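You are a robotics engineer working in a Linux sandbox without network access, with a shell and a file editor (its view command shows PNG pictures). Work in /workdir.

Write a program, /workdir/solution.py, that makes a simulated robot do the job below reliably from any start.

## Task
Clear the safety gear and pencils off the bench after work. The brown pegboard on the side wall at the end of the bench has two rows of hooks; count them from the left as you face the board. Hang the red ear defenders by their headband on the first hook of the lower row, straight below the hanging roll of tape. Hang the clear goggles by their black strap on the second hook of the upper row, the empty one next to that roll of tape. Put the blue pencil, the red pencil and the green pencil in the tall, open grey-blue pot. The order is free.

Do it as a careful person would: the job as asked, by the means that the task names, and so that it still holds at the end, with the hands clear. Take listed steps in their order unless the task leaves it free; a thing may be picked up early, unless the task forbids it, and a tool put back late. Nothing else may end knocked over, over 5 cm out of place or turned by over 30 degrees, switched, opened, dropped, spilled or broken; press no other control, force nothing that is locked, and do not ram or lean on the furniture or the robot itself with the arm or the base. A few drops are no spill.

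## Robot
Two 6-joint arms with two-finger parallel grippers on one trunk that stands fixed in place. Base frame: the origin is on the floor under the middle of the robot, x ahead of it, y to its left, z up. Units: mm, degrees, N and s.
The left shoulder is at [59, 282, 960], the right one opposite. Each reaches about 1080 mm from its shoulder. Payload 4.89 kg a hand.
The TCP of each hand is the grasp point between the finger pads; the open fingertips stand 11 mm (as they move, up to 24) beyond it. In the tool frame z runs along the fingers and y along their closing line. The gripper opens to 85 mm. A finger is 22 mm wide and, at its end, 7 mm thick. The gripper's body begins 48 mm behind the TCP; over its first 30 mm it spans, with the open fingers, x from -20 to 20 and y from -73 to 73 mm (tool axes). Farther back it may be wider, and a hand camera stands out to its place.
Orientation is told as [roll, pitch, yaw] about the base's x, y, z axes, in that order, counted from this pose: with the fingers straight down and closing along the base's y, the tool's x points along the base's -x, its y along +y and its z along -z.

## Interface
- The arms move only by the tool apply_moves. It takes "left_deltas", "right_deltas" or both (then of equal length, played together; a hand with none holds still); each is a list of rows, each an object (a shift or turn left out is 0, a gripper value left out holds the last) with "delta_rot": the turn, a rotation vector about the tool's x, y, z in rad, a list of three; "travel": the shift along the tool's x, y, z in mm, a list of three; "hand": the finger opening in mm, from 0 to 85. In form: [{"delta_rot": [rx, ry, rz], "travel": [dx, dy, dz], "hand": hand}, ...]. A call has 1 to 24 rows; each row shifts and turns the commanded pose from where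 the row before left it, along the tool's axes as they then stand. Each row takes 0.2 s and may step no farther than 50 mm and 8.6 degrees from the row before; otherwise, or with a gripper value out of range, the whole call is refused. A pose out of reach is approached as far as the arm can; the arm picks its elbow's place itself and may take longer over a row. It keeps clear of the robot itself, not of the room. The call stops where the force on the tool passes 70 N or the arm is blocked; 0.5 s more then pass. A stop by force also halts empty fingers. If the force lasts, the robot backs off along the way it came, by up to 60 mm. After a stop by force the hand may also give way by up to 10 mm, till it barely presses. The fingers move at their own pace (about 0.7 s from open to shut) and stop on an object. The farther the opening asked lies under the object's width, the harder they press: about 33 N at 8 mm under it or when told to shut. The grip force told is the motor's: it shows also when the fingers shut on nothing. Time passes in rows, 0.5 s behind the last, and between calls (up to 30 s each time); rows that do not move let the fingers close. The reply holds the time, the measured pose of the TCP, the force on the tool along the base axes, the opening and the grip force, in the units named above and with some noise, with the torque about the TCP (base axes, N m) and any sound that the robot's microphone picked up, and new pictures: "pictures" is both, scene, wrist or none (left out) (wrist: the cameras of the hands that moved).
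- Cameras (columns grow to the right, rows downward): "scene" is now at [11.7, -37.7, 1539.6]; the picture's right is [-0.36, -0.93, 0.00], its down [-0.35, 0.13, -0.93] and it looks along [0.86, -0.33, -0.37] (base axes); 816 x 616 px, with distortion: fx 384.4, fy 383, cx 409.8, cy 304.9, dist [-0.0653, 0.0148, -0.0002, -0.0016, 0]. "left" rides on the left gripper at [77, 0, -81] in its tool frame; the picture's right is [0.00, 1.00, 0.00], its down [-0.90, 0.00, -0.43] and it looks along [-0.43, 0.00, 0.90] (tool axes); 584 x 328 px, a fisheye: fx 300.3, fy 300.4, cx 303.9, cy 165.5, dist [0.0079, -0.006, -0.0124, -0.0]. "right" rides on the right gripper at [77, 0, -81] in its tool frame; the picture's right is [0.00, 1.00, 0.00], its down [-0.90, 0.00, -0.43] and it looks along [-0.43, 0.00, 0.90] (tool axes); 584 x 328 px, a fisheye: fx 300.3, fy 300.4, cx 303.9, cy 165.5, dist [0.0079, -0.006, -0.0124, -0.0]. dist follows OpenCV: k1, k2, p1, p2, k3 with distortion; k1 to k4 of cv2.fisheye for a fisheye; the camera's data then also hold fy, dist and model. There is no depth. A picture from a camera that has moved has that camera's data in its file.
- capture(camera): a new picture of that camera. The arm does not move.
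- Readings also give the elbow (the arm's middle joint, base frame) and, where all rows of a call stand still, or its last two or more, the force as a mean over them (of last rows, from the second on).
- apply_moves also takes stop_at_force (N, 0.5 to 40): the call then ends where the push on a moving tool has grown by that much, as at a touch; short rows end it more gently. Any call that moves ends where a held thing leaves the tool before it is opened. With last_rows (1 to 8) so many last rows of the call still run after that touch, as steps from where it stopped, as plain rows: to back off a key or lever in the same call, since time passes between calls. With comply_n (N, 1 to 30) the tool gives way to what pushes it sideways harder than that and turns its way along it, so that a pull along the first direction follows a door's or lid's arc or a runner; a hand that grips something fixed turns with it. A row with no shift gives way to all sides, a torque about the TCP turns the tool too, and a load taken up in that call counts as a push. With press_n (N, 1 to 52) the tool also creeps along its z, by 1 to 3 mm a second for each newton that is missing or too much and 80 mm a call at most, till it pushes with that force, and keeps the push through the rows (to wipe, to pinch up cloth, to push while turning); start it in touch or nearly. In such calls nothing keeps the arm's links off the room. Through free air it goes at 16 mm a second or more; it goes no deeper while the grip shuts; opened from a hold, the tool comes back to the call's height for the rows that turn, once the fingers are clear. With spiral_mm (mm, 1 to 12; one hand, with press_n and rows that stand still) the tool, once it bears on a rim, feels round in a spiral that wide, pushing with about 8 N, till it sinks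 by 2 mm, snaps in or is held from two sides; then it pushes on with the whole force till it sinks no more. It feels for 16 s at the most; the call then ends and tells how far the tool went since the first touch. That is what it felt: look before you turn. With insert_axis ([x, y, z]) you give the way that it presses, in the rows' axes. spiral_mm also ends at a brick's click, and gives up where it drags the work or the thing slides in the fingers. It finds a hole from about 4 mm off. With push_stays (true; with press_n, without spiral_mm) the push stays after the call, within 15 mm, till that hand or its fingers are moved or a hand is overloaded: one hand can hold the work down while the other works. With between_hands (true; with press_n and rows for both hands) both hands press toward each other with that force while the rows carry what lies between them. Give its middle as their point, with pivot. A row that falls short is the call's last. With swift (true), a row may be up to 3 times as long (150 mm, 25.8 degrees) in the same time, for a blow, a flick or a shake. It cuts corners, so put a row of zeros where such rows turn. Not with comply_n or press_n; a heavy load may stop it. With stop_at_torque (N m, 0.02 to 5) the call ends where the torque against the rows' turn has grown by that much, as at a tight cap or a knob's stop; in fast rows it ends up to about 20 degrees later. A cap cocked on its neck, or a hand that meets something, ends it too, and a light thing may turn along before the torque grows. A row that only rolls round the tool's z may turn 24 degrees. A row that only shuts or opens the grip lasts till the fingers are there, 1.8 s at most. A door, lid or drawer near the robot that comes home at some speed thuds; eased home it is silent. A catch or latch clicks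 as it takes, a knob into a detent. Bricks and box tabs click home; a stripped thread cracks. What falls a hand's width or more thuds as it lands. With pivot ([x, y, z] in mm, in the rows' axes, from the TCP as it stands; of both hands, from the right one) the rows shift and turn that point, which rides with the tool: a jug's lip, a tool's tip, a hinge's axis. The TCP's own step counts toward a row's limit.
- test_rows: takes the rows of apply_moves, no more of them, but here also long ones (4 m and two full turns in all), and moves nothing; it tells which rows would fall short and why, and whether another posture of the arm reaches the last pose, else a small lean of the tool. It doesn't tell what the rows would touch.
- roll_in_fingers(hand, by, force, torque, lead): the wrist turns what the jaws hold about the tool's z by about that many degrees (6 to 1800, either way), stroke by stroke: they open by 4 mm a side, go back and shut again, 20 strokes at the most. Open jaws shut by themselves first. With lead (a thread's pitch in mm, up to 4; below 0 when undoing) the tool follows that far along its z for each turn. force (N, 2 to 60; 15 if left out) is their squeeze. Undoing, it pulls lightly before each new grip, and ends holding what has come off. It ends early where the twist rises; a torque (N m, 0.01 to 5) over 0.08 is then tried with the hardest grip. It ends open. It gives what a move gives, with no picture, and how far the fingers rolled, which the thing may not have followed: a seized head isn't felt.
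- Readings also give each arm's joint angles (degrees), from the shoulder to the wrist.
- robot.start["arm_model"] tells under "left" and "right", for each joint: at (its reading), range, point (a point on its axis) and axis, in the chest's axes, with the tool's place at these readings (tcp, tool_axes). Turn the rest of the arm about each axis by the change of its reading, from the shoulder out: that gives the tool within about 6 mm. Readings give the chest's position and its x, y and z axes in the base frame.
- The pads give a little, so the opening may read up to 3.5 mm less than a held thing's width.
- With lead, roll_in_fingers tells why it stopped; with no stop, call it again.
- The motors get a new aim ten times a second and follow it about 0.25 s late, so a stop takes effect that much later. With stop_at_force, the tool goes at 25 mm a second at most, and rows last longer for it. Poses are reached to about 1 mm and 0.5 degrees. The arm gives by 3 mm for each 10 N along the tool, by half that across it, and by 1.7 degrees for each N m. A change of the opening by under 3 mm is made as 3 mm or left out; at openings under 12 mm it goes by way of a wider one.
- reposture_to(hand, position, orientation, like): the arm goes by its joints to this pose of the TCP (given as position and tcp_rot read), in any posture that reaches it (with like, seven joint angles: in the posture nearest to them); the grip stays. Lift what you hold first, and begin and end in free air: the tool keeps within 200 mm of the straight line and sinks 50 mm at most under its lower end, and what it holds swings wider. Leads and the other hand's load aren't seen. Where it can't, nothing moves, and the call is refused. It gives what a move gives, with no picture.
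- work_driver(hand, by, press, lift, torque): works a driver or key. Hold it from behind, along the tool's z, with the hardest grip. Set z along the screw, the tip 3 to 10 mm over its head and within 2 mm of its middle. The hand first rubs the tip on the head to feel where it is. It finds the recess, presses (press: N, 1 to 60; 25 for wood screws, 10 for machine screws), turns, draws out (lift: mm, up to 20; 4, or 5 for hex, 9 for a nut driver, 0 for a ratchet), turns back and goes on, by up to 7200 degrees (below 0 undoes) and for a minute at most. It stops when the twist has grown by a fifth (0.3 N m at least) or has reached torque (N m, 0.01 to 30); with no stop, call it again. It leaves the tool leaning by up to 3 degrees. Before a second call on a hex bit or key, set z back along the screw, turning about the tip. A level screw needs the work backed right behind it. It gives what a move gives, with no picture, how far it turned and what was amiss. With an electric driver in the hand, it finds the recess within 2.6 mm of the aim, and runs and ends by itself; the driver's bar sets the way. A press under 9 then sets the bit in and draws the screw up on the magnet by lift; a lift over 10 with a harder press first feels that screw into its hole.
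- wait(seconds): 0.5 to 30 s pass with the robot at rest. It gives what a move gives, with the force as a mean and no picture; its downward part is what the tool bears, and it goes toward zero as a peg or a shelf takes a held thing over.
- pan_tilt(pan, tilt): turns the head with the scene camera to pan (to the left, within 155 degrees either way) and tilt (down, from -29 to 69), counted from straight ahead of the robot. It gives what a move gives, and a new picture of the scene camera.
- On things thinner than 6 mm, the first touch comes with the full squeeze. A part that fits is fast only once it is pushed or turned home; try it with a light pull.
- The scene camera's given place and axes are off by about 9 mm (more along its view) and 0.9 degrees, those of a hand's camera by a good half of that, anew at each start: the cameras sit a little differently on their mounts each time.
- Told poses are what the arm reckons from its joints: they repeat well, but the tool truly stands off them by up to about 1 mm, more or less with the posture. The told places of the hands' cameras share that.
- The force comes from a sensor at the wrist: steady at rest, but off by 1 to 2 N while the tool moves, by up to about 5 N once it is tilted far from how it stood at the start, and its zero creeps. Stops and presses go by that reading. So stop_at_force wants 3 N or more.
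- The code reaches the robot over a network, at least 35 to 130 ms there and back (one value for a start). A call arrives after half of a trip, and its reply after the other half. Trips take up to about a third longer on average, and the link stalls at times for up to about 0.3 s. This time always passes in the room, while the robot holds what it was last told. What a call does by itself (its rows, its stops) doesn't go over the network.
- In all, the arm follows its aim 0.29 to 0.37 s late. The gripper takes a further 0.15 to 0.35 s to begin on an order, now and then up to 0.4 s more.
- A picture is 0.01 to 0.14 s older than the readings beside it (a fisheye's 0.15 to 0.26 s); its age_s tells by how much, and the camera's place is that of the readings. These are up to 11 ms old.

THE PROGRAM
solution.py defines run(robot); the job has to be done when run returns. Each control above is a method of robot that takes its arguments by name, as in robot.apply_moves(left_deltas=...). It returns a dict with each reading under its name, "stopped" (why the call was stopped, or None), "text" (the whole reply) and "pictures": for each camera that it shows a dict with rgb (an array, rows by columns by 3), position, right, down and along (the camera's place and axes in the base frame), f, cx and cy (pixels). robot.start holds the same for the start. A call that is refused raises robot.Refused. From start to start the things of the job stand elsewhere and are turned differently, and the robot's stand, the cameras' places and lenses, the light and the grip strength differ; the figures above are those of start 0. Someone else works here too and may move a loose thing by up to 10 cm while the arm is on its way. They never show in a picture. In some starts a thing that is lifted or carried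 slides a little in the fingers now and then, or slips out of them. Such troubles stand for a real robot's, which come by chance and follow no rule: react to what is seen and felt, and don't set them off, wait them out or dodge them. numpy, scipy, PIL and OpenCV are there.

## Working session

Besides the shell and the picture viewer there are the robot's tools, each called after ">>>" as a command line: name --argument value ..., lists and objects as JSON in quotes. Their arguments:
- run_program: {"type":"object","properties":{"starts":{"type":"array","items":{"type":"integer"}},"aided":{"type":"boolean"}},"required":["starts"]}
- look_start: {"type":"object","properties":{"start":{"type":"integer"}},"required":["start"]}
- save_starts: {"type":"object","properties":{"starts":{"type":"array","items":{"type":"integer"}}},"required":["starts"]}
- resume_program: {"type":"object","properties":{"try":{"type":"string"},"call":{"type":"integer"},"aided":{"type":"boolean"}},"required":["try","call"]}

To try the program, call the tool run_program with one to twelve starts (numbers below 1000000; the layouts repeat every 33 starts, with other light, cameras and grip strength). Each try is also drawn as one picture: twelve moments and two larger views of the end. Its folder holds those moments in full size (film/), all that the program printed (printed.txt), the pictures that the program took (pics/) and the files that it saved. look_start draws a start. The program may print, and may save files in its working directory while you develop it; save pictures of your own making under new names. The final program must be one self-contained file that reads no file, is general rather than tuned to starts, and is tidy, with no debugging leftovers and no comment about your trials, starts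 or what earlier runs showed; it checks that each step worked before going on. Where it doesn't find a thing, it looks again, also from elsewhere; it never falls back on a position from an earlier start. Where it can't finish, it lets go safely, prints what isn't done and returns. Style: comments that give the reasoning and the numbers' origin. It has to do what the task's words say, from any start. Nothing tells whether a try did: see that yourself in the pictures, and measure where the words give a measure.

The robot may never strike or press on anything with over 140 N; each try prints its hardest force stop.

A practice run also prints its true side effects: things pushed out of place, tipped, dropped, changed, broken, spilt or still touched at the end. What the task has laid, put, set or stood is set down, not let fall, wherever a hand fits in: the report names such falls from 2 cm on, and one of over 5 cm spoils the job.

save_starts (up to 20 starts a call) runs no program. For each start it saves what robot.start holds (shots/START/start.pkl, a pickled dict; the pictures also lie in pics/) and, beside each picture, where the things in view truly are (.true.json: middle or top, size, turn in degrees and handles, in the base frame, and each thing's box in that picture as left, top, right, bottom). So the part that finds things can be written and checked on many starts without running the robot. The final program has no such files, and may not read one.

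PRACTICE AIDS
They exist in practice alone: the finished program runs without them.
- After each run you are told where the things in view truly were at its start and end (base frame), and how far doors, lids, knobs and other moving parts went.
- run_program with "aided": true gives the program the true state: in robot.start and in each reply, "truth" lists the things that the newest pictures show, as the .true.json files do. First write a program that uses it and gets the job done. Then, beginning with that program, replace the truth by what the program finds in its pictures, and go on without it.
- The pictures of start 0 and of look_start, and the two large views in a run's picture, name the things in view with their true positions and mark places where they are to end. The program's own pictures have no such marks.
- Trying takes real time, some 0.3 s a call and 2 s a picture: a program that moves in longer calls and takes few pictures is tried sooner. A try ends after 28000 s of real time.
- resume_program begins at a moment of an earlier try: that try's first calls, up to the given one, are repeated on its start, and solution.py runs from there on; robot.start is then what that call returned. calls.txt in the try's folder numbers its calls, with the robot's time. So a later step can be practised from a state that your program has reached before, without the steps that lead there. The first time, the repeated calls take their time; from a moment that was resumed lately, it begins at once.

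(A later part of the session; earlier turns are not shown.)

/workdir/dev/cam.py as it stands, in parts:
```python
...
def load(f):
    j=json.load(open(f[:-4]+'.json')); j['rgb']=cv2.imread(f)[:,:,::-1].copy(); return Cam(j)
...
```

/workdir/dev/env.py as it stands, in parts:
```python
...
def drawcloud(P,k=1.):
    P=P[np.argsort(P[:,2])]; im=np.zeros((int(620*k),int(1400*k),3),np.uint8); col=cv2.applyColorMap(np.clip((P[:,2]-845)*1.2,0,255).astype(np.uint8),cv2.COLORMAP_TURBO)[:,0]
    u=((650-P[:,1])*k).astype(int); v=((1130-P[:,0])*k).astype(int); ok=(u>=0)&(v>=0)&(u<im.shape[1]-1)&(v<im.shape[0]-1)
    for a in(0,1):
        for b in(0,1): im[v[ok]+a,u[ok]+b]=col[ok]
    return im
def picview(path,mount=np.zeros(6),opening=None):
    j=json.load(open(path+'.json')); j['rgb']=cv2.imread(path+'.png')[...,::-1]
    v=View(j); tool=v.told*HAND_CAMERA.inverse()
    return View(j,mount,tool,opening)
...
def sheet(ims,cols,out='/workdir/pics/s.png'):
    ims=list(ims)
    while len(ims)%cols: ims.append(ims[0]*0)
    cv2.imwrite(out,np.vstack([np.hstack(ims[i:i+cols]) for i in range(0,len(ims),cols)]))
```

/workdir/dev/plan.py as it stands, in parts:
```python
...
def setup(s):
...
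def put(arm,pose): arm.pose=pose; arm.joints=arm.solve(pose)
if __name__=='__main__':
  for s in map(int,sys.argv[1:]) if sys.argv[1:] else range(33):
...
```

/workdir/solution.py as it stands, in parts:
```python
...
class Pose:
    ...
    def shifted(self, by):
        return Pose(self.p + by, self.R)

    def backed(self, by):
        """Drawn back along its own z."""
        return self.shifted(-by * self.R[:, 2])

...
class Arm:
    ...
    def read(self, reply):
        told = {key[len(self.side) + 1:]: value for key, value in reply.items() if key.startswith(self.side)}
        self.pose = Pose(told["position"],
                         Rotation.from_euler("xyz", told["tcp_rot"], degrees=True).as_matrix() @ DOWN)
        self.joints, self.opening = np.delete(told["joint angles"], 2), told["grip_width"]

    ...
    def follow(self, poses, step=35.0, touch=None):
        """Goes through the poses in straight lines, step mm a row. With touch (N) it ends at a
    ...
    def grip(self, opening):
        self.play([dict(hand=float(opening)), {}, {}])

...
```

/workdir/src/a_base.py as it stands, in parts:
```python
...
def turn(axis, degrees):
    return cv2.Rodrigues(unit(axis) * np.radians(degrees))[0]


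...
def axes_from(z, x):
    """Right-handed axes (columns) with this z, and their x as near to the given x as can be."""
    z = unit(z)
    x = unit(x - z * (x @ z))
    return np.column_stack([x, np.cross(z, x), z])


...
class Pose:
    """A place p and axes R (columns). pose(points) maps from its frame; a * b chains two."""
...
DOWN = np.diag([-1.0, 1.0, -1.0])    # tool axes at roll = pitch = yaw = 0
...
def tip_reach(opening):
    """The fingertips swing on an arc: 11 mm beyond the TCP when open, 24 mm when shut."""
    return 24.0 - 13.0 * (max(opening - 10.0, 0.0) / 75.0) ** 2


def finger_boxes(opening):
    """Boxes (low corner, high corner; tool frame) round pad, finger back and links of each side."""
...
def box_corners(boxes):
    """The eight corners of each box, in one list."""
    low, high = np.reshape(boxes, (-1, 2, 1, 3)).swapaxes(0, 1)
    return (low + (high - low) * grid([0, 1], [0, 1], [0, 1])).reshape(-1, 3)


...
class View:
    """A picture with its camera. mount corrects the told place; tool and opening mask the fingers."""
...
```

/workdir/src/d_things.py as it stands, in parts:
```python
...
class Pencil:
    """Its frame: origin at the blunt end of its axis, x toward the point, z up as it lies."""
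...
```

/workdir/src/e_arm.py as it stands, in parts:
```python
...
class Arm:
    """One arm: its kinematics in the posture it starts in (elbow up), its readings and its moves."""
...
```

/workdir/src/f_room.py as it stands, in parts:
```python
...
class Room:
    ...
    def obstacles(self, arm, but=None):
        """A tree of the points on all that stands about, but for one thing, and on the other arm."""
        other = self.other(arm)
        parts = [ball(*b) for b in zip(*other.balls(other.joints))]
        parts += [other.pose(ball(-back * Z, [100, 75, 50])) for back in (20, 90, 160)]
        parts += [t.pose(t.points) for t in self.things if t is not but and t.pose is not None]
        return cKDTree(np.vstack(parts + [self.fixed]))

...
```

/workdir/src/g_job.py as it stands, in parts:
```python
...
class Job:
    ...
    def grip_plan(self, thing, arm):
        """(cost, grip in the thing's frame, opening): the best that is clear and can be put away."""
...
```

>>> run_program --starts '[1,2]'

```text
start 1: the program ran to its end; ended at 637 s after 230 calls; force stops 0; side effects: none; picture: runs/012_start1/film.png
truly, at the start (base frame, mm): ear defenders middle [685.0, -391.0, 891.0], turned 14.0 degrees; safety goggles middle [710.0, -180.0, 887.0], turned 90.0 degrees; top second tool board hook top [501.0, -778.0, 1656.0], turned -180.0 degrees; worn pencil middle [630.0, 239.0, 854.0], turned 174.0 degrees; blue brush pot middle [777.0, 17.0, 920.0], turned -107.0 degrees; worn pencil middle [746.0, -69.0, 854.0], turned 179.0 degrees; worn pencil middle [596.0, 34.0, 854.0], turned 77.0 degrees; porcelain mill jar middle [700.0, 404.0, 895.0], turned 90.0 degrees
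truly, at the end (base frame, mm): ear defenders middle [678.0, -763.0, 1369.0], turned -178.0 degrees; safety goggles middle [500.0, -755.0, 1580.0], turned -171.0 degrees; top second tool board hook top [501.0, -778.0, 1656.0], turned -180.0 degrees; worn pencil middle [781.0, 15.0, 932.0], turned 126.0 degrees; blue brush pot middle [777.0, 17.0, 920.0], turned -107.0 degrees; worn pencil middle [776.0, 28.0, 934.0], turned 37.0 degrees; worn pencil middle [769.0, 33.0, 933.0], turned -143.0 degrees; g clamp middle [429.0, -812.0, 1377.0], turned -9.0 degrees; cross screwdriver middle [195.0, -781.0, 1360.0], turned -132.0 degrees
truly, parts that move: three roll mill gap dial turns from 0 (shut) to 60 (open) degrees: 0 at the start, 0 to 0 on the way, 0 at the end; front jar roller turns from 0 (shut) to 360 (open) degrees: 0 at the start, 0 to 0 on the way, 0 at the end; feed roller of the mill turns from 0 (shut) to 360 (open) degrees: 0 at the start, 0 to 0 on the way, 0 at the end; back jar roller turns from 0 (shut) to 360 (open) degrees: 0 at the start, 0 to 0 on the way, 0 at the end; three roll mill run switch turns from -7 (shut) to 7 (open) degrees: -7 at the start, -7 to -7 on the way, -7 at the end; roller guard turns from 0 (shut) to 95 (open) degrees: -0 at the start, -0 to -0 on the way, -0 at the end; middle roller of the mill turns from 0 (shut) to 360 (open) degrees: -0 at the start, -0 to -0 on the way, -0 at the end; sieve shaker start button slides from 0 (shut) to 4 (open) mm: -0 at the start, -0 to -0 on the way, -0 at the end
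 in row 6 (right hand): the force on the tool changed by as much as was asked; the commanded pose now lies on the row's line, as far along as the tool got
   borne True 5.1 8
   hangs goggles 0.83
   aligned blue pencil 0.72 1.0 4
   aligned blue pencil 0.74 1.0 1
   stopped: stopped in row 10 (left hand): the force on the tool changed by as much as was asked; the commanded pose now lies on the row's line, as far along as the tool got
   pick blue pencil left True [-0.7 -0.4 -2.8]
   width 8.5
   find pot 0.44 [780.8  11.7]
   find pot 0.42 [780.2  16.2]
   held blue pencil 0.4 [-1.  1.]
   stopped: stopped in row 16 (left hand): the force on the tool changed by as much as was asked; the commanded pose now lies on the row's line, as far along as the tool got
   felt True [-2.6 24.6  4.5] -50.0
   find pot 0.39 [780.3  18.1]
   in pot blue pencil 461 0.11
   in pot red pencil 0 -0.4
   in pot red pencil 0 -0.4
   in pot green pencil 0 -0.22
   in pot green pencil 0 -0.22
   aligned green pencil 0.7 1.0 1
   aligned green pencil 0.78 1.0 1
   stopped: stopped in row 11 (right hand): the force on the tool changed by as much as was asked; the commanded pose now lies on the row's line, as far along as the tool got
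   pick green pencil right True [ 0.1  0.8 -3. ]
   width 8.5
   find pot 0.57 [783.3  13.3]
   find pot 0.56 [782.8  13.6]
   held green pencil 0.37 [-2. -1.]
   stopped: stopped in row 17 (right hand): the force on the tool changed by as much as was asked; the commanded pose now lies on the row's line, as far along as the tool got
   felt True [-24.2  -6.9   3.7] 50.0
   find pot 0.36 [899.7   2.2]
   in pot blue pencil 455 0.08
   in pot red pencil 0 -0.37
   in pot red pencil 0 -0.39
   in pot green pencil 487 -0.17
   aligned red pencil 1.04 1.0 1
   aligned red pencil 1.04 1.0 0
   stopped: stopped in row 12 (right hand): the force on the tool changed by as much as was asked; the commanded pose now lies on the row's line, as far along as the tool got
   pick red pencil right True [ 0.8  0.4 -3. ]
   width 8.5
   find pot 0.59 [784.6  13.5]
   find pot 0.57 [784.3  13.6]
   held red pencil 0.4 [-3.  0.]
   stopped: stopped in row 17 (right hand): the force on the tool changed by as much as was asked; the commanded pose now lies on the row's line, as far along as the tool got
   felt True [-12.5 -17.2   2. ] 50.0
   find pot 0.35 [899.9   2.4]
   in pot blue pencil 516 0.09
   in pot red pencil 388 -0.36
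   in pot green pencil 346 -0.19
All done.

start 2: the program ran to its end; ended at 1009 s after 403 calls; force stops 0; side effects: none; picture: runs/012_start2/film.png
truly, at the start (base frame, mm): ear defenders middle [700.0, -370.0, 891.0], turned 90.0 degrees; safety goggles middle [638.0, -187.0, 887.0], turned 15.0 degrees; top second tool board hook top [501.0, -778.0, 1656.0], turned -180.0 degrees; worn pencil middle [734.0, 183.0, 854.0], turned 179.0 degrees; blue brush pot middle [803.0, 22.0, 920.0], turned 90.0 degrees; worn pencil middle [700.0, 41.0, 854.0], turned -97.0 degrees; worn pencil middle [668.0, 242.0, 854.0], turned 166.0 degrees; porcelain mill jar middle [700.0, 404.0, 895.0], turned 90.0 degrees
truly, at the end (base frame, mm): ear defenders middle [676.0, -768.0, 1369.0], turned -171.0 degrees; safety goggles middle [502.0, -771.0, 1580.0], turned -178.0 degrees; top second tool board hook top [501.0, -778.0, 1656.0], turned -180.0 degrees; worn pencil middle [728.0, 203.0, 854.0], turned -174.0 degrees; blue brush pot middle [803.0, 22.0, 920.0], turned 90.0 degrees; worn pencil middle [806.0, 2.0, 938.0], turned 135.0 degrees; worn pencil middle [811.0, 24.0, 932.0], turned 120.0 degrees; g clamp middle [429.0, -812.0, 1377.0], turned -9.0 degrees
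truly, parts that move: three roll mill gap dial turns from 0 (shut) to 60 (open) degrees: 0 at the start, 0 to 0 on the way, 0 at the end; front jar roller turns from 0 (shut) to 360 (open) degrees: 0 at the start, 0 to 0 on the way, 0 at the end; feed roller of the mill turns from 0 (shut) to 360 (open) degrees: 0 at the start, 0 to 0 on the way, 0 at the end; back jar roller turns from 0 (shut) to 360 (open) degrees: 0 at the start, 0 to 0 on the way, -0 at the end; three roll mill run switch turns from -7 (shut) to 7 (open) degrees: -7 at the start, -7 to -7 on the way, -7 at the end; roller guard turns from 0 (shut) to 95 (open) degrees: -0 at the start, -0 to -0 on the way, -0 at the end; middle roller of the mill turns from 0 (shut) to 360 (open) degrees: -0 at the start, -0 to -0 on the way, -0 at the end; sieve shaker start button slides from 0 (shut) to 4 (open) mm: -0 at the start, -0 to -0 on the way, -0 at the end
pencil 0.7 1.0 1
   aligned blue pencil 0.69 1.0 0
   stopped: stopped in row 11 (right hand): the force on the tool changed by as much as was asked; the commanded pose now lies on the row's line, as far along as the tool got
   pick blue pencil right True [ 0.8 -0.3 -2.1]
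   width 8.3
   stopped: stopped in row 5 (right hand): the held thing left the tool; the commanded pose is now the measured one
blue pencil: the right arm was stopped: stopped in row 5 (right hand): the held thing left the tool; the commanded pose is now the measured one
   find blue pencil 0.29 740.1186866258486 176.39069481698968 0
   aligned blue pencil 0.62 1.0 0
   find pot 0.48 [808.2  15.3]
   aligned blue pencil 0.69 1.0 3
   aligned blue pencil 0.71 1.0 0
   stopped: stopped in row 11 (left hand): the force on the tool changed by as much as was asked; the commanded pose now lies on the row's line, as far along as the tool got
   pick blue pencil left True [ 0.9  0.2 -1.1]
   width 0.0
blue pencil: the grip has missed the blue pencil
   find blue pencil 0.29 740.251749107737 179.60640695566434 177
   aligned blue pencil 0.63 1.0 1
   find pot 0.43 [977.6 -20.6]
   aligned blue pencil 0.69 1.0 2
   aligned blue pencil 0.71 1.0 0
   stopped: stopped in row 8 (left hand): the force on the tool changed by as much as was asked; the commanded pose now lies on the row's line, as far along as the tool got
   pick blue pencil left True [ 0.2  0.8 -1.4]
   width 0.0
blue pencil: the grip has missed the blue pencil
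   find blue pencil 0.29 740.5606926307379 184.6074328766352 177
   aligned blue pencil 0.63 1.0 1
   find pot 0.6 [957.5  -2.3]
   aligned blue pencil 0.71 1.0 4
   aligned blue pencil 0.72 1.0 -1
   stopped: stopped in row 9 (left hand): the force on the tool changed by as much as was asked; the commanded pose now lies on the row's line, as far along as the tool got
   pick blue pencil left True [ 0.2 -0.3 -1.5]
   width 0.0
blue pencil: the grip has missed the blue pencil
   find blue pencil 0.29 739.8026298235511 184.68729024807266 177
   aligned blue pencil 0.63 1.0 0
   find pot 0.56 [ 9.674e+02 -1.000e-01]
   aligned blue pencil 0.69 1.0 4
   aligned blue pencil 0.72 1.0 0
   stopped: stopped in row 9 (left hand): the force on the tool changed by as much as was asked; the commanded pose now lies on the row's line, as far along as the tool got
   pick blue pencil left True [ 1.   0.8 -1.3]
   width 0.0
blue pencil: the grip has missed the blue pencil
Not done: blue pencil
```

```bash
cd /workdir && cat runs/012_start1/printed.txt | cut -c1-130 | head -40; echo ------; cat runs/012_start2/printed.txt | cut -c1-130 | head -90; ls runs/012_start2 runs/012_start2/pics | head -20; ls runs/012_start2/pics | wc -l
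```

```text
   find ear defenders 1.05 0.5 True
   find goggles 0.48 0.75 True
   find pot 0.55 [782.8  17.5]
   find blue pencil 0.29 644.0 239.0 174
   aligned blue pencil 0.58 1.0 1
   find red pencil 0.24 742.0 -67.0 0
   aligned red pencil 0.72 0.91 18
   find green pencil 0.29 596.0 23.0 78
   aligned green pencil 0.6 1.0 1
   hook ear defenders 0.49 [ 682.  -831.3 1449.7] 2
   refit ear defenders 0.41 [3.  0.2]
   refit ear defenders 0.37 [2.4 1.1]
   pick ear defenders right False [ 0.1  0.4 -0.2]
   width 11.9
   held ear defenders 0.72 [9.1 2.6]
   held ear defenders 0.74 [6.2 4.5]
   held ear defenders 0.74 [1.4 0.7]
   held ear defenders 0.62 [1.1 0.6]
   stopped: stopped in row 10 (right hand): the force on the tool changed by as much as was asked; the commanded pose now lies on 
   borne True -0.6 4
   hangs ear defenders 0.67
   hook goggles 0.73 [ 496.1 -814.7 1649.3] 1
   refit goggles 0.67 [1.7 1.3]
   refit goggles 0.55 [4.2 2.4]
   pick goggles right False [ 0.2  0.2 -0.1]
   width 6.1
   held goggles 0.71 [2.8 4.1]
   held goggles 0.57 [10.3  5.6]
   held goggles 0.57 [2.1 0.9]
   held goggles 0.52 [1.  0.8]
   stopped: stopped in row 6 (right hand): the force on the tool changed by as much as was asked; the commanded pose now lies on t
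   borne True 5.1 8
   hangs goggles 0.83
   aligned blue pencil 0.72 1.0 4
   aligned blue pencil 0.74 1.0 1
   stopped: stopped in row 10 (left hand): the force on the tool changed by as much as was asked; the commanded pose now lies on t
   pick blue pencil left True [-0.7 -0.4 -2.8]
   width 8.5
   find pot 0.44 [780.8  11.7]
   find pot 0.42 [780.2  16.2]
------
   find ear defenders 0.94 0.48 True
   find goggles 0.49 0.79 True
   find pot 0.56 [805.9  13.6]
   find blue pencil 0.29 746.0 177.0 0
   aligned blue pencil 0.6 1.0 0
   find red pencil 0.29 698.0 43.0 84
   aligned red pencil 0.79 1.0 2
   find green pencil 0.29 680.0 233.0 165
   aligned green pencil 0.51 1.0 1
   hook ear defenders 0.42 [ 679.2 -831.  1449.3] 2
   refit ear defenders 0.34 [3.1 1.5]
   refit ear defenders 0.29 [2.9 0.7]
   pick ear defenders right False [ 0.1 -0.6  0.4]
   width 11.6
   held ear defenders 0.44 [4.3 1.9]
   held ear defenders 0.51 [4.7 6.5]
   held ear defenders 0.53 [2.6 2.3]
   stopped: stopped in row 11 (right hand): the force on the tool changed by as much as was asked; the commanded pose now lies on 
ear defenders: the loop has met something on its way over the hook
   stopped: stopped in row 24 (right hand): the force on the tool changed by as much as was asked; the commanded pose now lies on 
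   find ear defenders 0.94 0.47 True
   hook ear defenders 0.47 [ 679.7 -831.3 1449.2] 2
   refit ear defenders 0.35 [1.6 0. ]
   refit ear defenders 0.29 [2.6 0.5]
   pick ear defenders right False [-0.3 -0.1  0.2]
   width 11.6
   held ear defenders 0.42 [5.2 2. ]
   held ear defenders 0.52 [4.9 6.7]
   held ear defenders 0.5 [4.3 4.4]
   held ear defenders 0.37 [0.8 2.5]
   stopped: stopped in row 12 (right hand): the force on the tool changed by as much as was asked; the commanded pose now lies on 
   borne True -1.8 12
   hangs ear defenders 0.63
   hook goggles 0.72 [ 501.1 -831.8 1651.6] 1
   refit goggles 0.65 [3.9 2. ]
   refit goggles 0.64 [0.7 0.4]
   pick goggles right False [ 0.2  0.4 -0.7]
   width 6.0
   held goggles 0.59 [1.9 2.1]
   held goggles 0.69 [2.1 1.3]
   held goggles 0.61 [2.9 2.5]
   held goggles 0.63 [2.1 1.3]
   stopped: stopped in row 10 (right hand): the force on the tool changed by as much as was asked; the commanded pose now lies on 
   borne True 0.3 0
   hangs goggles 0.74
   aligned green pencil 0.71 1.0 6
   aligned green pencil 0.77 1.0 -1
   stopped: stopped in row 10 (left hand): the force on the tool changed by as much as was asked; the commanded pose now lies on t
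   pick green pencil left True [-0.8  0.6 -2. ]
   width 8.3
   find pot 0.69 [806.1  19.6]
   find pot 0.66 [806.1  19.4]
   held green pencil 0.39 [-2.  0.]
   stopped: stopped in row 16 (left hand): the force on the tool changed by as much as was asked; the commanded pose now lies on t
   felt True [-4.1 24.2  4.8] -50.0
   find pot 0.39 [806.5  19.3]
   in pot blue pencil 0 0.09
   in pot blue pencil 0 0.09
   in pot red pencil 0 -0.38
   in pot red pencil 0 -0.38
   in pot green pencil 514 -0.18
   aligned red pencil 1.07 1.0 -4
   aligned red pencil 1.1 1.0 -1
   stopped: stopped in row 11 (left hand): the force on the tool changed by as much as was asked; the commanded pose now lies on t
   pick red pencil left True [ 0.2 -1.  -2. ]
   width 8.3
   find pot 0.65 [807.7  16.9]
   find pot 0.64 [806.6  18.3]
   held red pencil 0.4 [-2.  0.]
   stopped: stopped in row 15 (left hand): the force on the tool changed by as much as was asked; the commanded pose now lies on t
   felt True [-24.6   7.3   5. ] -50.0
   find pot 0.33 [914.5  -1.7]
   in pot blue pencil 0 0.08
   in pot blue pencil 0 0.08
   in pot red pencil 466 -0.33
   in pot green pencil 513 -0.18
   aligned blue pencil 0.7 1.0 1
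   aligned blue pencil 0.69 1.0 0
   stopped: stopped in row 11 (right hand): the force on the tool changed by as much as was asked; the commanded pose now lies on 
   pick blue pencil right True [ 0.8 -0.3 -2.1]
   width 8.3
   stopped: stopped in row 5 (right hand): the held thing left the tool; the commanded pose is now the measured one
blue pencil: the right arm was stopped: stopped in row 5 (right hand): the held thing left the tool; the commanded pose is now the
   find blue pencil 0.29 740.1186866258486 176.39069481698968 0
   aligned blue pencil 0.62 1.0 0
   find pot 0.48 [808.2  15.3]
   aligned blue pencil 0.69 1.0 3
   aligned blue pencil 0.71 1.0 0
   stopped: stopped in row 11 (left hand): the force on the tool changed by as much as was asked; the commanded pose now lies on t
   pick blue pencil left True [ 0.9  0.2 -1.1]
runs/012_start2:
calls.txt
film
film.png
pics
printed.txt
solution.py

runs/012_start2/pics:
000_left.json
000_left.png
000_right.json
000_right.png
000_scene.json
000_scene.png
003_right.json
003_right.png
006_right.json
006_right.png
010_left.json
218
```

View /workdir/runs/012_start1/film.png

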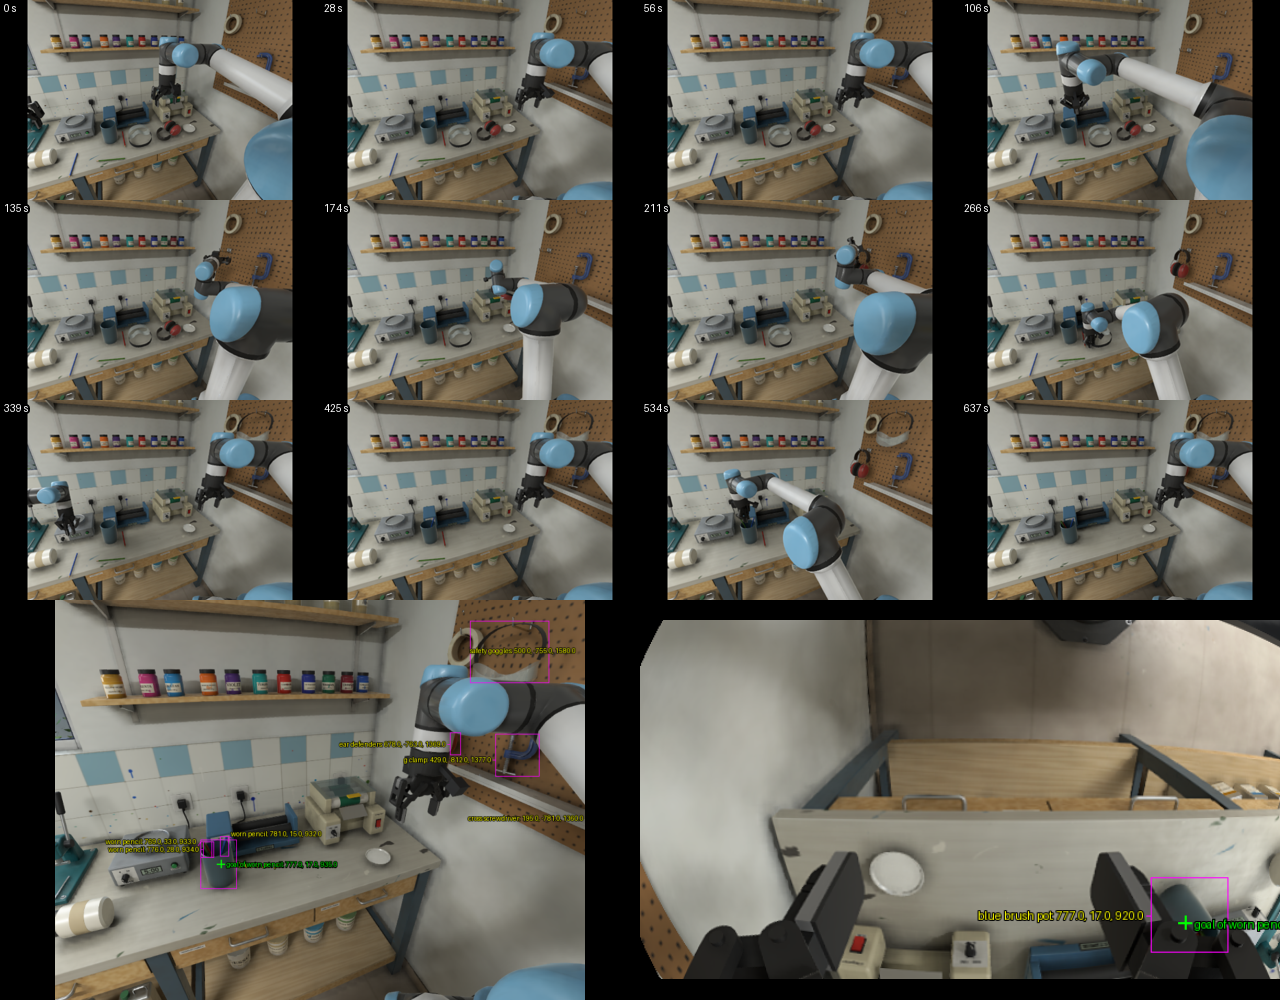

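```bash
cd /workdir && cut -c1-170 runs/012_start2/calls.txt | sed -n '64,100p'; echo ...; cut -c1-170 runs/012_start2/calls.txt | sed -n '255,315p'; cat dev/sheet.py
```

```text
64 154.7 s apply_moves
65 156.8 s apply_moves
66 157.7 s apply_moves
67 163.6 s apply_moves
68 169.1 s apply_moves
69 172.8 s apply_moves
70 173.7 s apply_moves
71 178.4 s apply_moves
72 179.3 s apply_moves
73 183.6 s apply_moves
74 185.7 s apply_moves
75 192.0 s apply_moves
76 193.3 s apply_moves
77 199.0 s apply_moves
78 204.5 s apply_moves
79 207.8 s apply_moves
80 213.2 s apply_moves
81 214.9 s apply_moves
82 216.6 s apply_moves
83 219.5 s apply_moves
84 220.9 s apply_moves
85 222.8 s apply_moves
86 227.5 s apply_moves
87 228.4 s apply_moves
88 230.8 s apply_moves
89 231.8 s apply_moves
90 234.1 s apply_moves
91 235.0 s apply_moves
92 237.0 s apply_moves
93 237.9 s apply_moves
94 239.6 s apply_moves
95 242.0 s apply_moves
96 246.8 s apply_moves
97 247.7 s apply_moves
98 250.5 s apply_moves
99 251.4 s apply_moves
100 253.6 s apply_moves
...
255 668.5 s apply_moves
256 670.5 s apply_moves
257 672.8 s apply_moves
258 675.6 s apply_moves
259 676.9 s apply_moves
260 678.8 s apply_moves
261 680.5 s apply_moves
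262 681.9 s apply_moves
263 687.4 s apply_moves
264 691.9 s apply_moves
265 694.2 s apply_moves
266 698.8 s apply_moves
267 699.7 s apply_moves
268 702.7 s apply_moves
269 703.6 s apply_moves
270 705.6 s apply_moves
271 706.5 s apply_moves
272 708.9 s apply_moves
273 709.8 s apply_moves
274 711.4 s apply_moves
275 712.8 s apply_moves
276 718.3 s apply_moves
277 719.2 s apply_moves
278 723.0 s apply_moves
279 723.9 s apply_moves
280 725.9 s apply_moves
281 726.8 s apply_moves
282 729.8 s apply_moves
283 730.7 s apply_moves
284 733.0 s apply_moves
285 735.0 s apply_moves
286 740.6 s apply_moves
287 746.1 s apply_moves
288 750.6 s apply_moves
289 751.5 s apply_moves
290 755.9 s apply_moves
291 756.9 s apply_moves
292 758.8 s apply_moves
293 761.2 s apply_moves
294 764.0 s apply_moves
295 765.4 s apply_moves
296 767.1 s apply_moves
297 769.5 s apply_moves
298 772.4 s apply_moves
299 773.7 s apply_moves
300 775.6 s apply_moves
301 781.2 s apply_moves
302 786.8 s apply_moves
303 791.7 s apply_moves
304 792.6 s apply_moves
305 795.4 s apply_moves
306 796.3 s apply_moves
307 798.2 s apply_moves
308 799.1 s apply_moves
309 801.5 s apply_moves
310 802.4 s apply_moves
311 804.1 s apply_moves
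312 805.4 s apply_moves
313 810.9 s apply_moves
314 812.2 s apply_moves
315 813.1 s apply_moves
import sys,cv2,numpy as np
out,cols,scale=sys.argv[1],int(sys.argv[2]),float(sys.argv[3])
ims=[]
for f in sys.argv[4:]:
    im=cv2.imread(f); im=cv2.resize(im,None,fx=scale,fy=scale,interpolation=cv2.INTER_CUBIC if scale>1 else cv2.INTER_AREA)
    cv2.putText(im,'/'.join(f.split('/')[-3::2]),(4,14),0,.45,(0,255,255),1); ims.append(im)
h=max(i.shape[0] for i in ims); w=max(i.shape[1] for i in ims)
ims=[cv2.copyMakeBorder(i,0,h-i.shape[0],0,w-i.shape[1],0) for i in ims]
while len(ims)%cols: ims.append(ims[0]*0)
cv2.imwrite(out,np.vstack([np.hstack(ims[i:i+cols]) for i in range(0,len(ims),cols)]))
```

```bash
cd /workdir && cat > dev/wrap.py <<'EOF'


_run=run
def run(robot):
    import pickle,builtins,sys,traceback
    global print
    log=open('log.txt','w'); rec={}; n=[0]
    def print(*a):
        s=' '.join(map(str,a)); log.write(f'[{n[0]}] '+s.split('; the commanded')[0]+'\n'); log.flush()
        if not s.startswith('   '): builtins.print(f'[{n[0]}]',s[:150])
    class P:
        start=robot.start; Refused=robot.Refused
        def __getattr__(s,k):
            def f(**kw):
                r=getattr(robot,k)(**kw); n[0]+=1
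                st=[x.name for x in traceback.extract_stack()[:-1] if x.filename==__file__ or 'solution' in x.filename]
                rec[n[0]]=dict({a:b for a,b in r.items() if a!='pictures'},kw=kw,stack=st)
                return r
            return f
    look=Arm.look
    def look2(self):
        v=look(self); rec[n[0]]['view']=(self.side,self.mount,self.pose.p,self.pose.R,self.opening); return v
    Arm.look=look2
    try: _run(P())
    finally: pickle.dump(rec,open('rec.pkl','wb'))
EOF
cat >> dev/env.py <<'EOF'
def recs(run): return pickle.load(open(f'/workdir/runs/{run}/rec.pkl','rb'))
def recview(run,n,R={}):
    if run not in R: R[run]=recs(run)
    side,mount,p,Rm,op=R[run][n]['view']; path=f'/workdir/runs/{run}/pics/{n:03d}_{side}'
    j=json.load(open(path+'.json')); j['rgb']=cv2.imread(path+'.png')[...,::-1]
    return View(j,mount,Pose(p,Rm),op)
EOF
ls runs/012_start2/pics/*.png | xargs -n1 basename | tr '\n' ' '; python dev/sheet.py pics/s.png 3 0.8 runs/012_start2/pics/{056,058,063,067,069}_right.png 2>&1 | tail -1
```

```text
000_left.png 000_right.png 000_scene.png 003_right.png 006_right.png 010_left.png 012_left.png 018_left.png 020_left.png 023_left.png 025_left.png 028_left.png 030_left.png 033_left.png 039_right.png 041_right.png 044_right.png 046_right.png 049_right.png 051_right.png 057_right.png 059_right.png 062_right.png 066_right.png 068_right.png 074_right.png 076_right.png 085_right.png 091_right.png 093_right.png 112_right.png 115_right.png 117_right.png 119_right.png 124_right.png 126_right.png 128_right.png 132_right.png 134_right.png 139_right.png 141_right.png 149_right.png 154_right.png 156_right.png 158_right.png 170_right.png 174_right.png 177_right.png 179_right.png 182_right.png 188_right.png 190_right.png 198_right.png 202_right.png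 204_right.png 207_right.png 217_right.png 223_left.png 226_left.png 237_right.png 241_right.png 253_left.png 255_left.png 260_left.png 263_left.png 274_right.png 278_right.png 290_left.png 292_left.png 297_right.png 300_right.png 312_left.png 314_left.png 317_left.png 319_left.png 323_left.png 325_left.png 327_left.png 329_left.png 336_left.png 338_left.png 352_left.png 354_left.png 356_left.png 358_left.png 363_left.png 365_left.png 367_left.png 369_left.png 376_left.png 378_left.png 392_left.png 394_left.png 396_left.png 398_left.png 402_left.png 404_left.png 406_left.png 410_left.png 413_left.png 424_left.png 426_left.png 428_left.png 430_left.png 434_left.png 436_left.png 438_left.png 443_left.png 445_left.png 
```

```bash
cd /workdir && python dev/sheet.py pics/s.png 3 0.85 runs/012_start2/pics/{085,091,093,149,154,156,158}_right.png runs/012_start2/pics/{336,338}_left.png runs/012_start2/pics/{352,356}_left.png runs/012_start2/pics/297_right.png
```

```text
(no output)
```

View /workdir/pics/s.png

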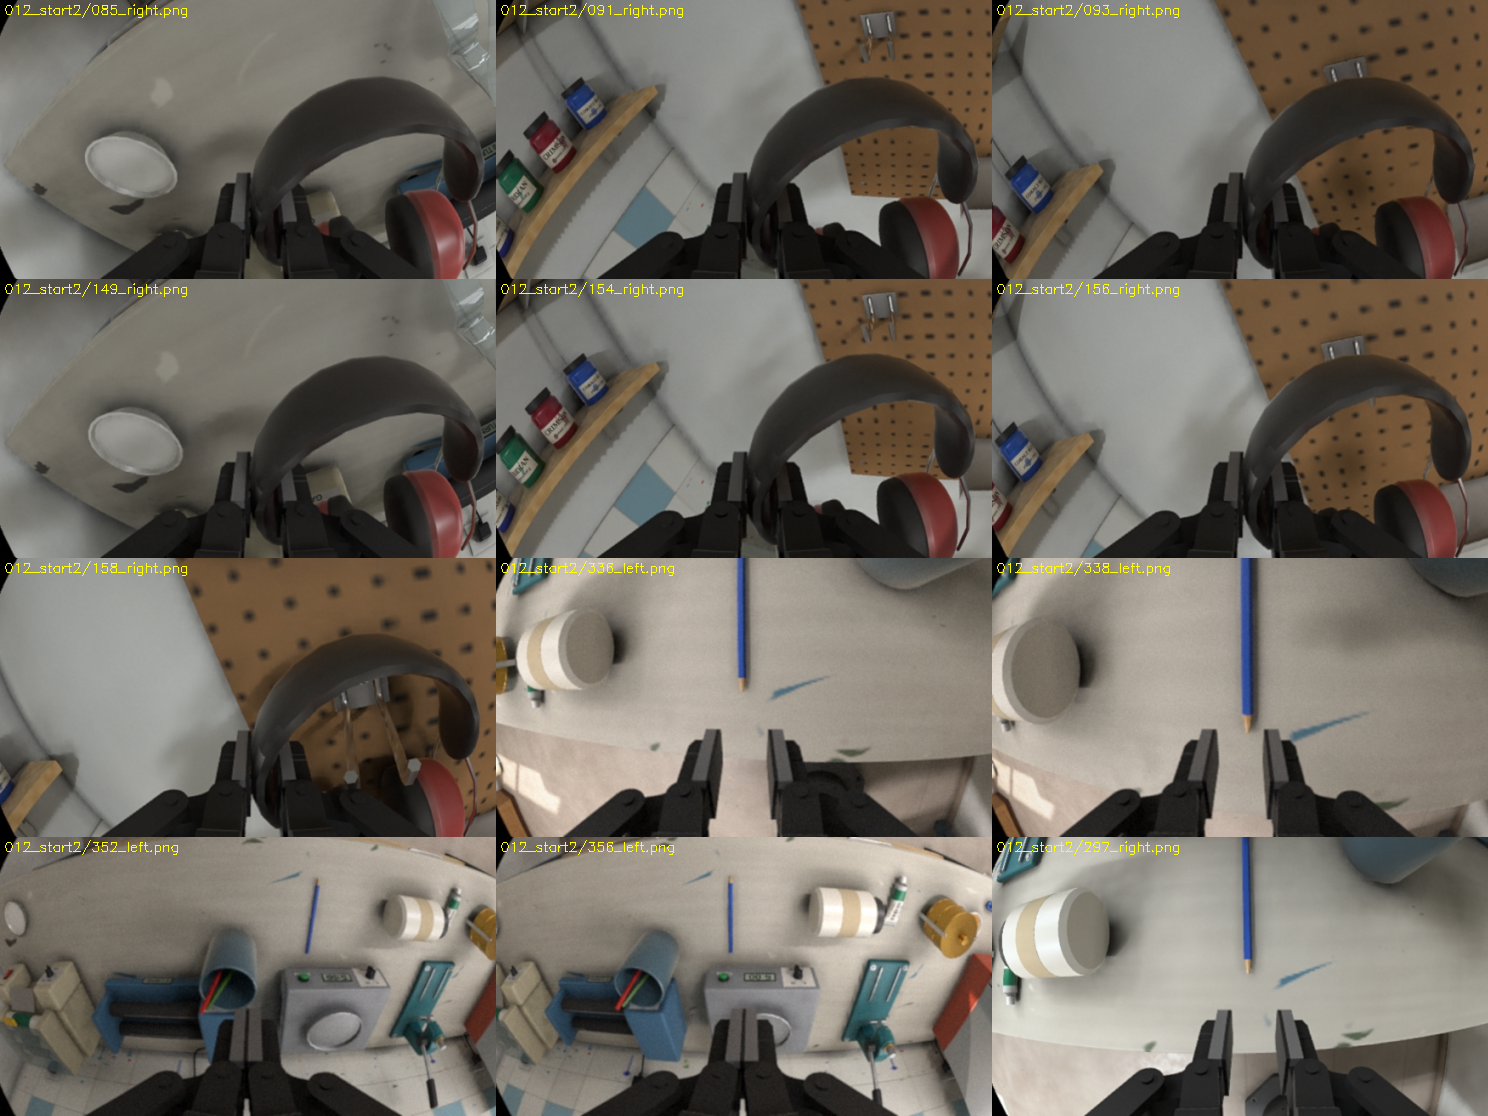

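```bash
cd /workdir && cat > dev/t12.py <<'EOF'
exec(open('/workdir/dev/env.py').read())
for n in ('226_left','263_left','300_right','338_left','378_left'):
    v=picview(f'/workdir/runs/012_start2/pics/{n}'); t=v.tool
    print(n,t.p.round(1),'z',t.R[:,2].round(3),'y',t.R[:,1].round(3),'x',t.R[:,0].round(3))
EOF
python dev/t12.py
cat > dev/x3.py <<'EOF'

def run(robot):
    A=Arm(robot,'left')
    def st(tag):
        r=robot.capture(camera='left'); print(tag,A.pose.p.round(1),A.opening,[(t['centre'],t['yaw']) for t in r['truth'] if 'pencil' in t['name'] and t['centre'][2]<900])
    A.look(); st('now')
    A.follow([A.pose.backed(-30)],6,touch=4); A.look(); st('near')
    print(A.follow([A.pose.backed(-20)],1.5,touch=4)); A.look(); st('touch')
    A.follow([A.pose.shifted(1.3*Z)]); A.look(); st('up')
    for o in(14,9,0): A.grip(o); A.look(); st('shut')
EOF
cat src/*.py dev/x3.py > solution.py; grep -n "" runs/012_start2/calls.txt | sed -n '1,3p'; sed -n '280,300p' runs/012_start2/calls.txt | tr '\n' ';'; cat runs/012_start2/pics/338_left.json | head -c 900
```

```text
1:1 1.3 s apply_moves
2:2 4.7 s apply_moves
3:3 5.6 s apply_moves
280 725.9 s apply_moves;281 726.8 s apply_moves;282 729.8 s apply_moves;283 730.7 s apply_moves;284 733.0 s apply_moves;285 735.0 s apply_moves;286 740.6 s apply_moves;287 746.1 s apply_moves;288 750.6 s apply_moves;289 751.5 s apply_moves;290 755.9 s apply_moves;291 756.9 s apply_moves;292 758.8 s apply_moves;293 761.2 s apply_moves;294 764.0 s apply_moves;295 765.4 s apply_moves;296 767.1 s apply_moves;297 769.5 s apply_moves;298 772.4 s apply_moves;299 773.7 s apply_moves;300 775.6 s apply_moves;{"position": [708.2, 153.9, 1033.3], "right": [-0.0185, -0.9844, -0.1749], "down": [-0.9803, -0.0165, 0.1965], "along": [-0.1964, 0.175, -0.9648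], "f": 300.3, "cx": 303.9, "cy": 165.5, "fy": 300.4, "dist": [0.0079, -0.006, -0.0124, -0.0], "model": "fisheye", "age_s": 0.204}Traceback (most recent call last):
  File "/workdir/dev/t12.py", line 3, in <module>
    v=picview(f'/workdir/runs/012_start2/pics/{n}'); t=v.tool
  File "<string>", line 28, in picview
  File "/workdir/src/a_base.py", line 171, in __init__
    for box in finger_boxes(opening):
               ~~~~~~~~~~~~^^^^^^^^^
  File "/workdir/src/a_base.py", line 118, in finger_boxes
    inner, tip = opening / 2, tip_reach(opening)
                 ~~~~~~~~^~~
TypeError: unsupported operand type(s) for /: 'NoneType' and 'int'
```

```bash
cd /workdir && sed -i "s/def picview(path,mount=np.zeros(6),opening=None)/def picview(path,mount=np.zeros(6),opening=0)/" dev/env.py && python dev/t12.py && cat > dev/t13.py <<'EOF'
exec(open('/workdir/dev/plan.py').read().split("if __name__")[0])
ims=[]
def grips(self):
    for (at, yaw, cost), lean, opening in itertools.product(((13, 0, 0), (148, 180, 0.8), (28, 0, 1.5), (133, 180, 3)),(8, 0, 18,28,-10), (22, 16)):
        R = turn(Z, yaw) @ axes_from(-Z, X) @ turn(Y, lean)
        meet = np.array([-np.clip(lean / 2,-7,7), 0, tip_reach(7) - 3])
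        grip = Pose(at * X - R @ meet, R)
        lowest = grip(box_corners(finger_boxes(7)))[:, 2].min() + self.RADIUS
        yield (grip.shifted((lowest - 1) / -R[2, 2] * R[:, 2]), opening, cost + ((lean - 8) / 18) ** 2 + (22 - opening) / 8)
Pencil.grips=grips
for s in range(33):
    J=setup(s); out=f'{s}'
    for a in J.arms: put(a,Pose(a.mirror@[380,-430,1250],DOWN)); a.opening=8
    P=np.vstack([J.room.fixed]+[t.pose(t.points) for t in J.room.things if t not in J.hooks])
    for g in J.hooks: g.pose=None
    W=list(J.pencils); bad=False
    while W:
        W.sort(key=lambda p:J.grip_plan(p,J.left)[0]); p=W.pop(0)
        c,G,o,a=min(((*J.grip_plan(p,a),a) for a in J.arms),key=lambda v:v[0])
        if G is None: out+=' | NONE'; bad=True; continue
        gap=J.room.gap(J.room.obstacles(a,p),a,p.pose*G,o)
        out+=f' | {a.side[0]} {c:.1f} x{G.p[0]:.0f} gap {gap:.0f}'; p.pose=None; bad|=c>2.5
    if bad:
        print(out); P[:,2]=np.where(P[:,2]<858,870,P[:,2]); im=drawcloud(P,1)[120:,100:900].copy(); cv2.putText(im,str(s),(5,30),0,1,(255,255,255),2); ims.append(cv2.resize(im,None,fx=.62,fy=.62,interpolation=cv2.INTER_AREA))
sheet(ims,3)
EOF
python dev/t13.py
```

```text
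226_left [750.4 220.3 937.4] z [-0.233  0.066 -0.97 ] y [0.253 0.968 0.005] x [-0.939  0.244  0.242]
263_left [712.  128.  937.2] z [-0.034 -0.241 -0.97 ] y [-0.992  0.13   0.002] x [-0.126 -0.962  0.243]
300_right [644.5 182.9 931. ] z [ 0.439 -0.007 -0.899] y [-0.014 -1.     0.001] x [ 0.899 -0.012  0.439]
338_left [653.5 171.9 937.6] z [ 0.245  0.165 -0.955] y [-0.018 -0.984 -0.175] x [ 0.969 -0.061  0.239]
378_left [664.7 176.4 938.5] z [ 0.06   0.169 -0.984] y [-0.049 -0.984 -0.172] x [ 0.997 -0.059  0.051]
6 | l 1.5 x147 gap 40 | l 1.5 x147 gap 40 | l 3.4 x148 gap 7
14 | r 1.0 x14 gap 22 | r 1.6 x13 gap 11 | NONE
15 | l 0.6 x14 gap 38 | r 0.9 x14 gap 40 | r 2.6 x148 gap 29
16 | l 0.1 x14 gap 18 | r 1.0 x14 gap 40 | l 5.8 x27 gap 4
20 | r 1.0 x14 gap 40 | l 1.4 x147 gap 40 | NONE
24 | l 0.6 x14 gap 40 | r 1.8 x147 gap 38 | l 2.9 x27 gap 14
27 | l 1.7 x147 gap 40 | r 2.5 x8 gap 16 | l 3.4 x153 gap 6
28 | l 0.5 x14 gap 40 | r 1.0 x14 gap 36 | l 3.1 x27 gap 11
29 | l 0.5 x14 gap 14 | l 0.5 x14 gap 35 | r 2.5 x147 gap 40
30 | l 0.8 x14 gap 40 | l 1.7 x147 gap 40 | NONE
```

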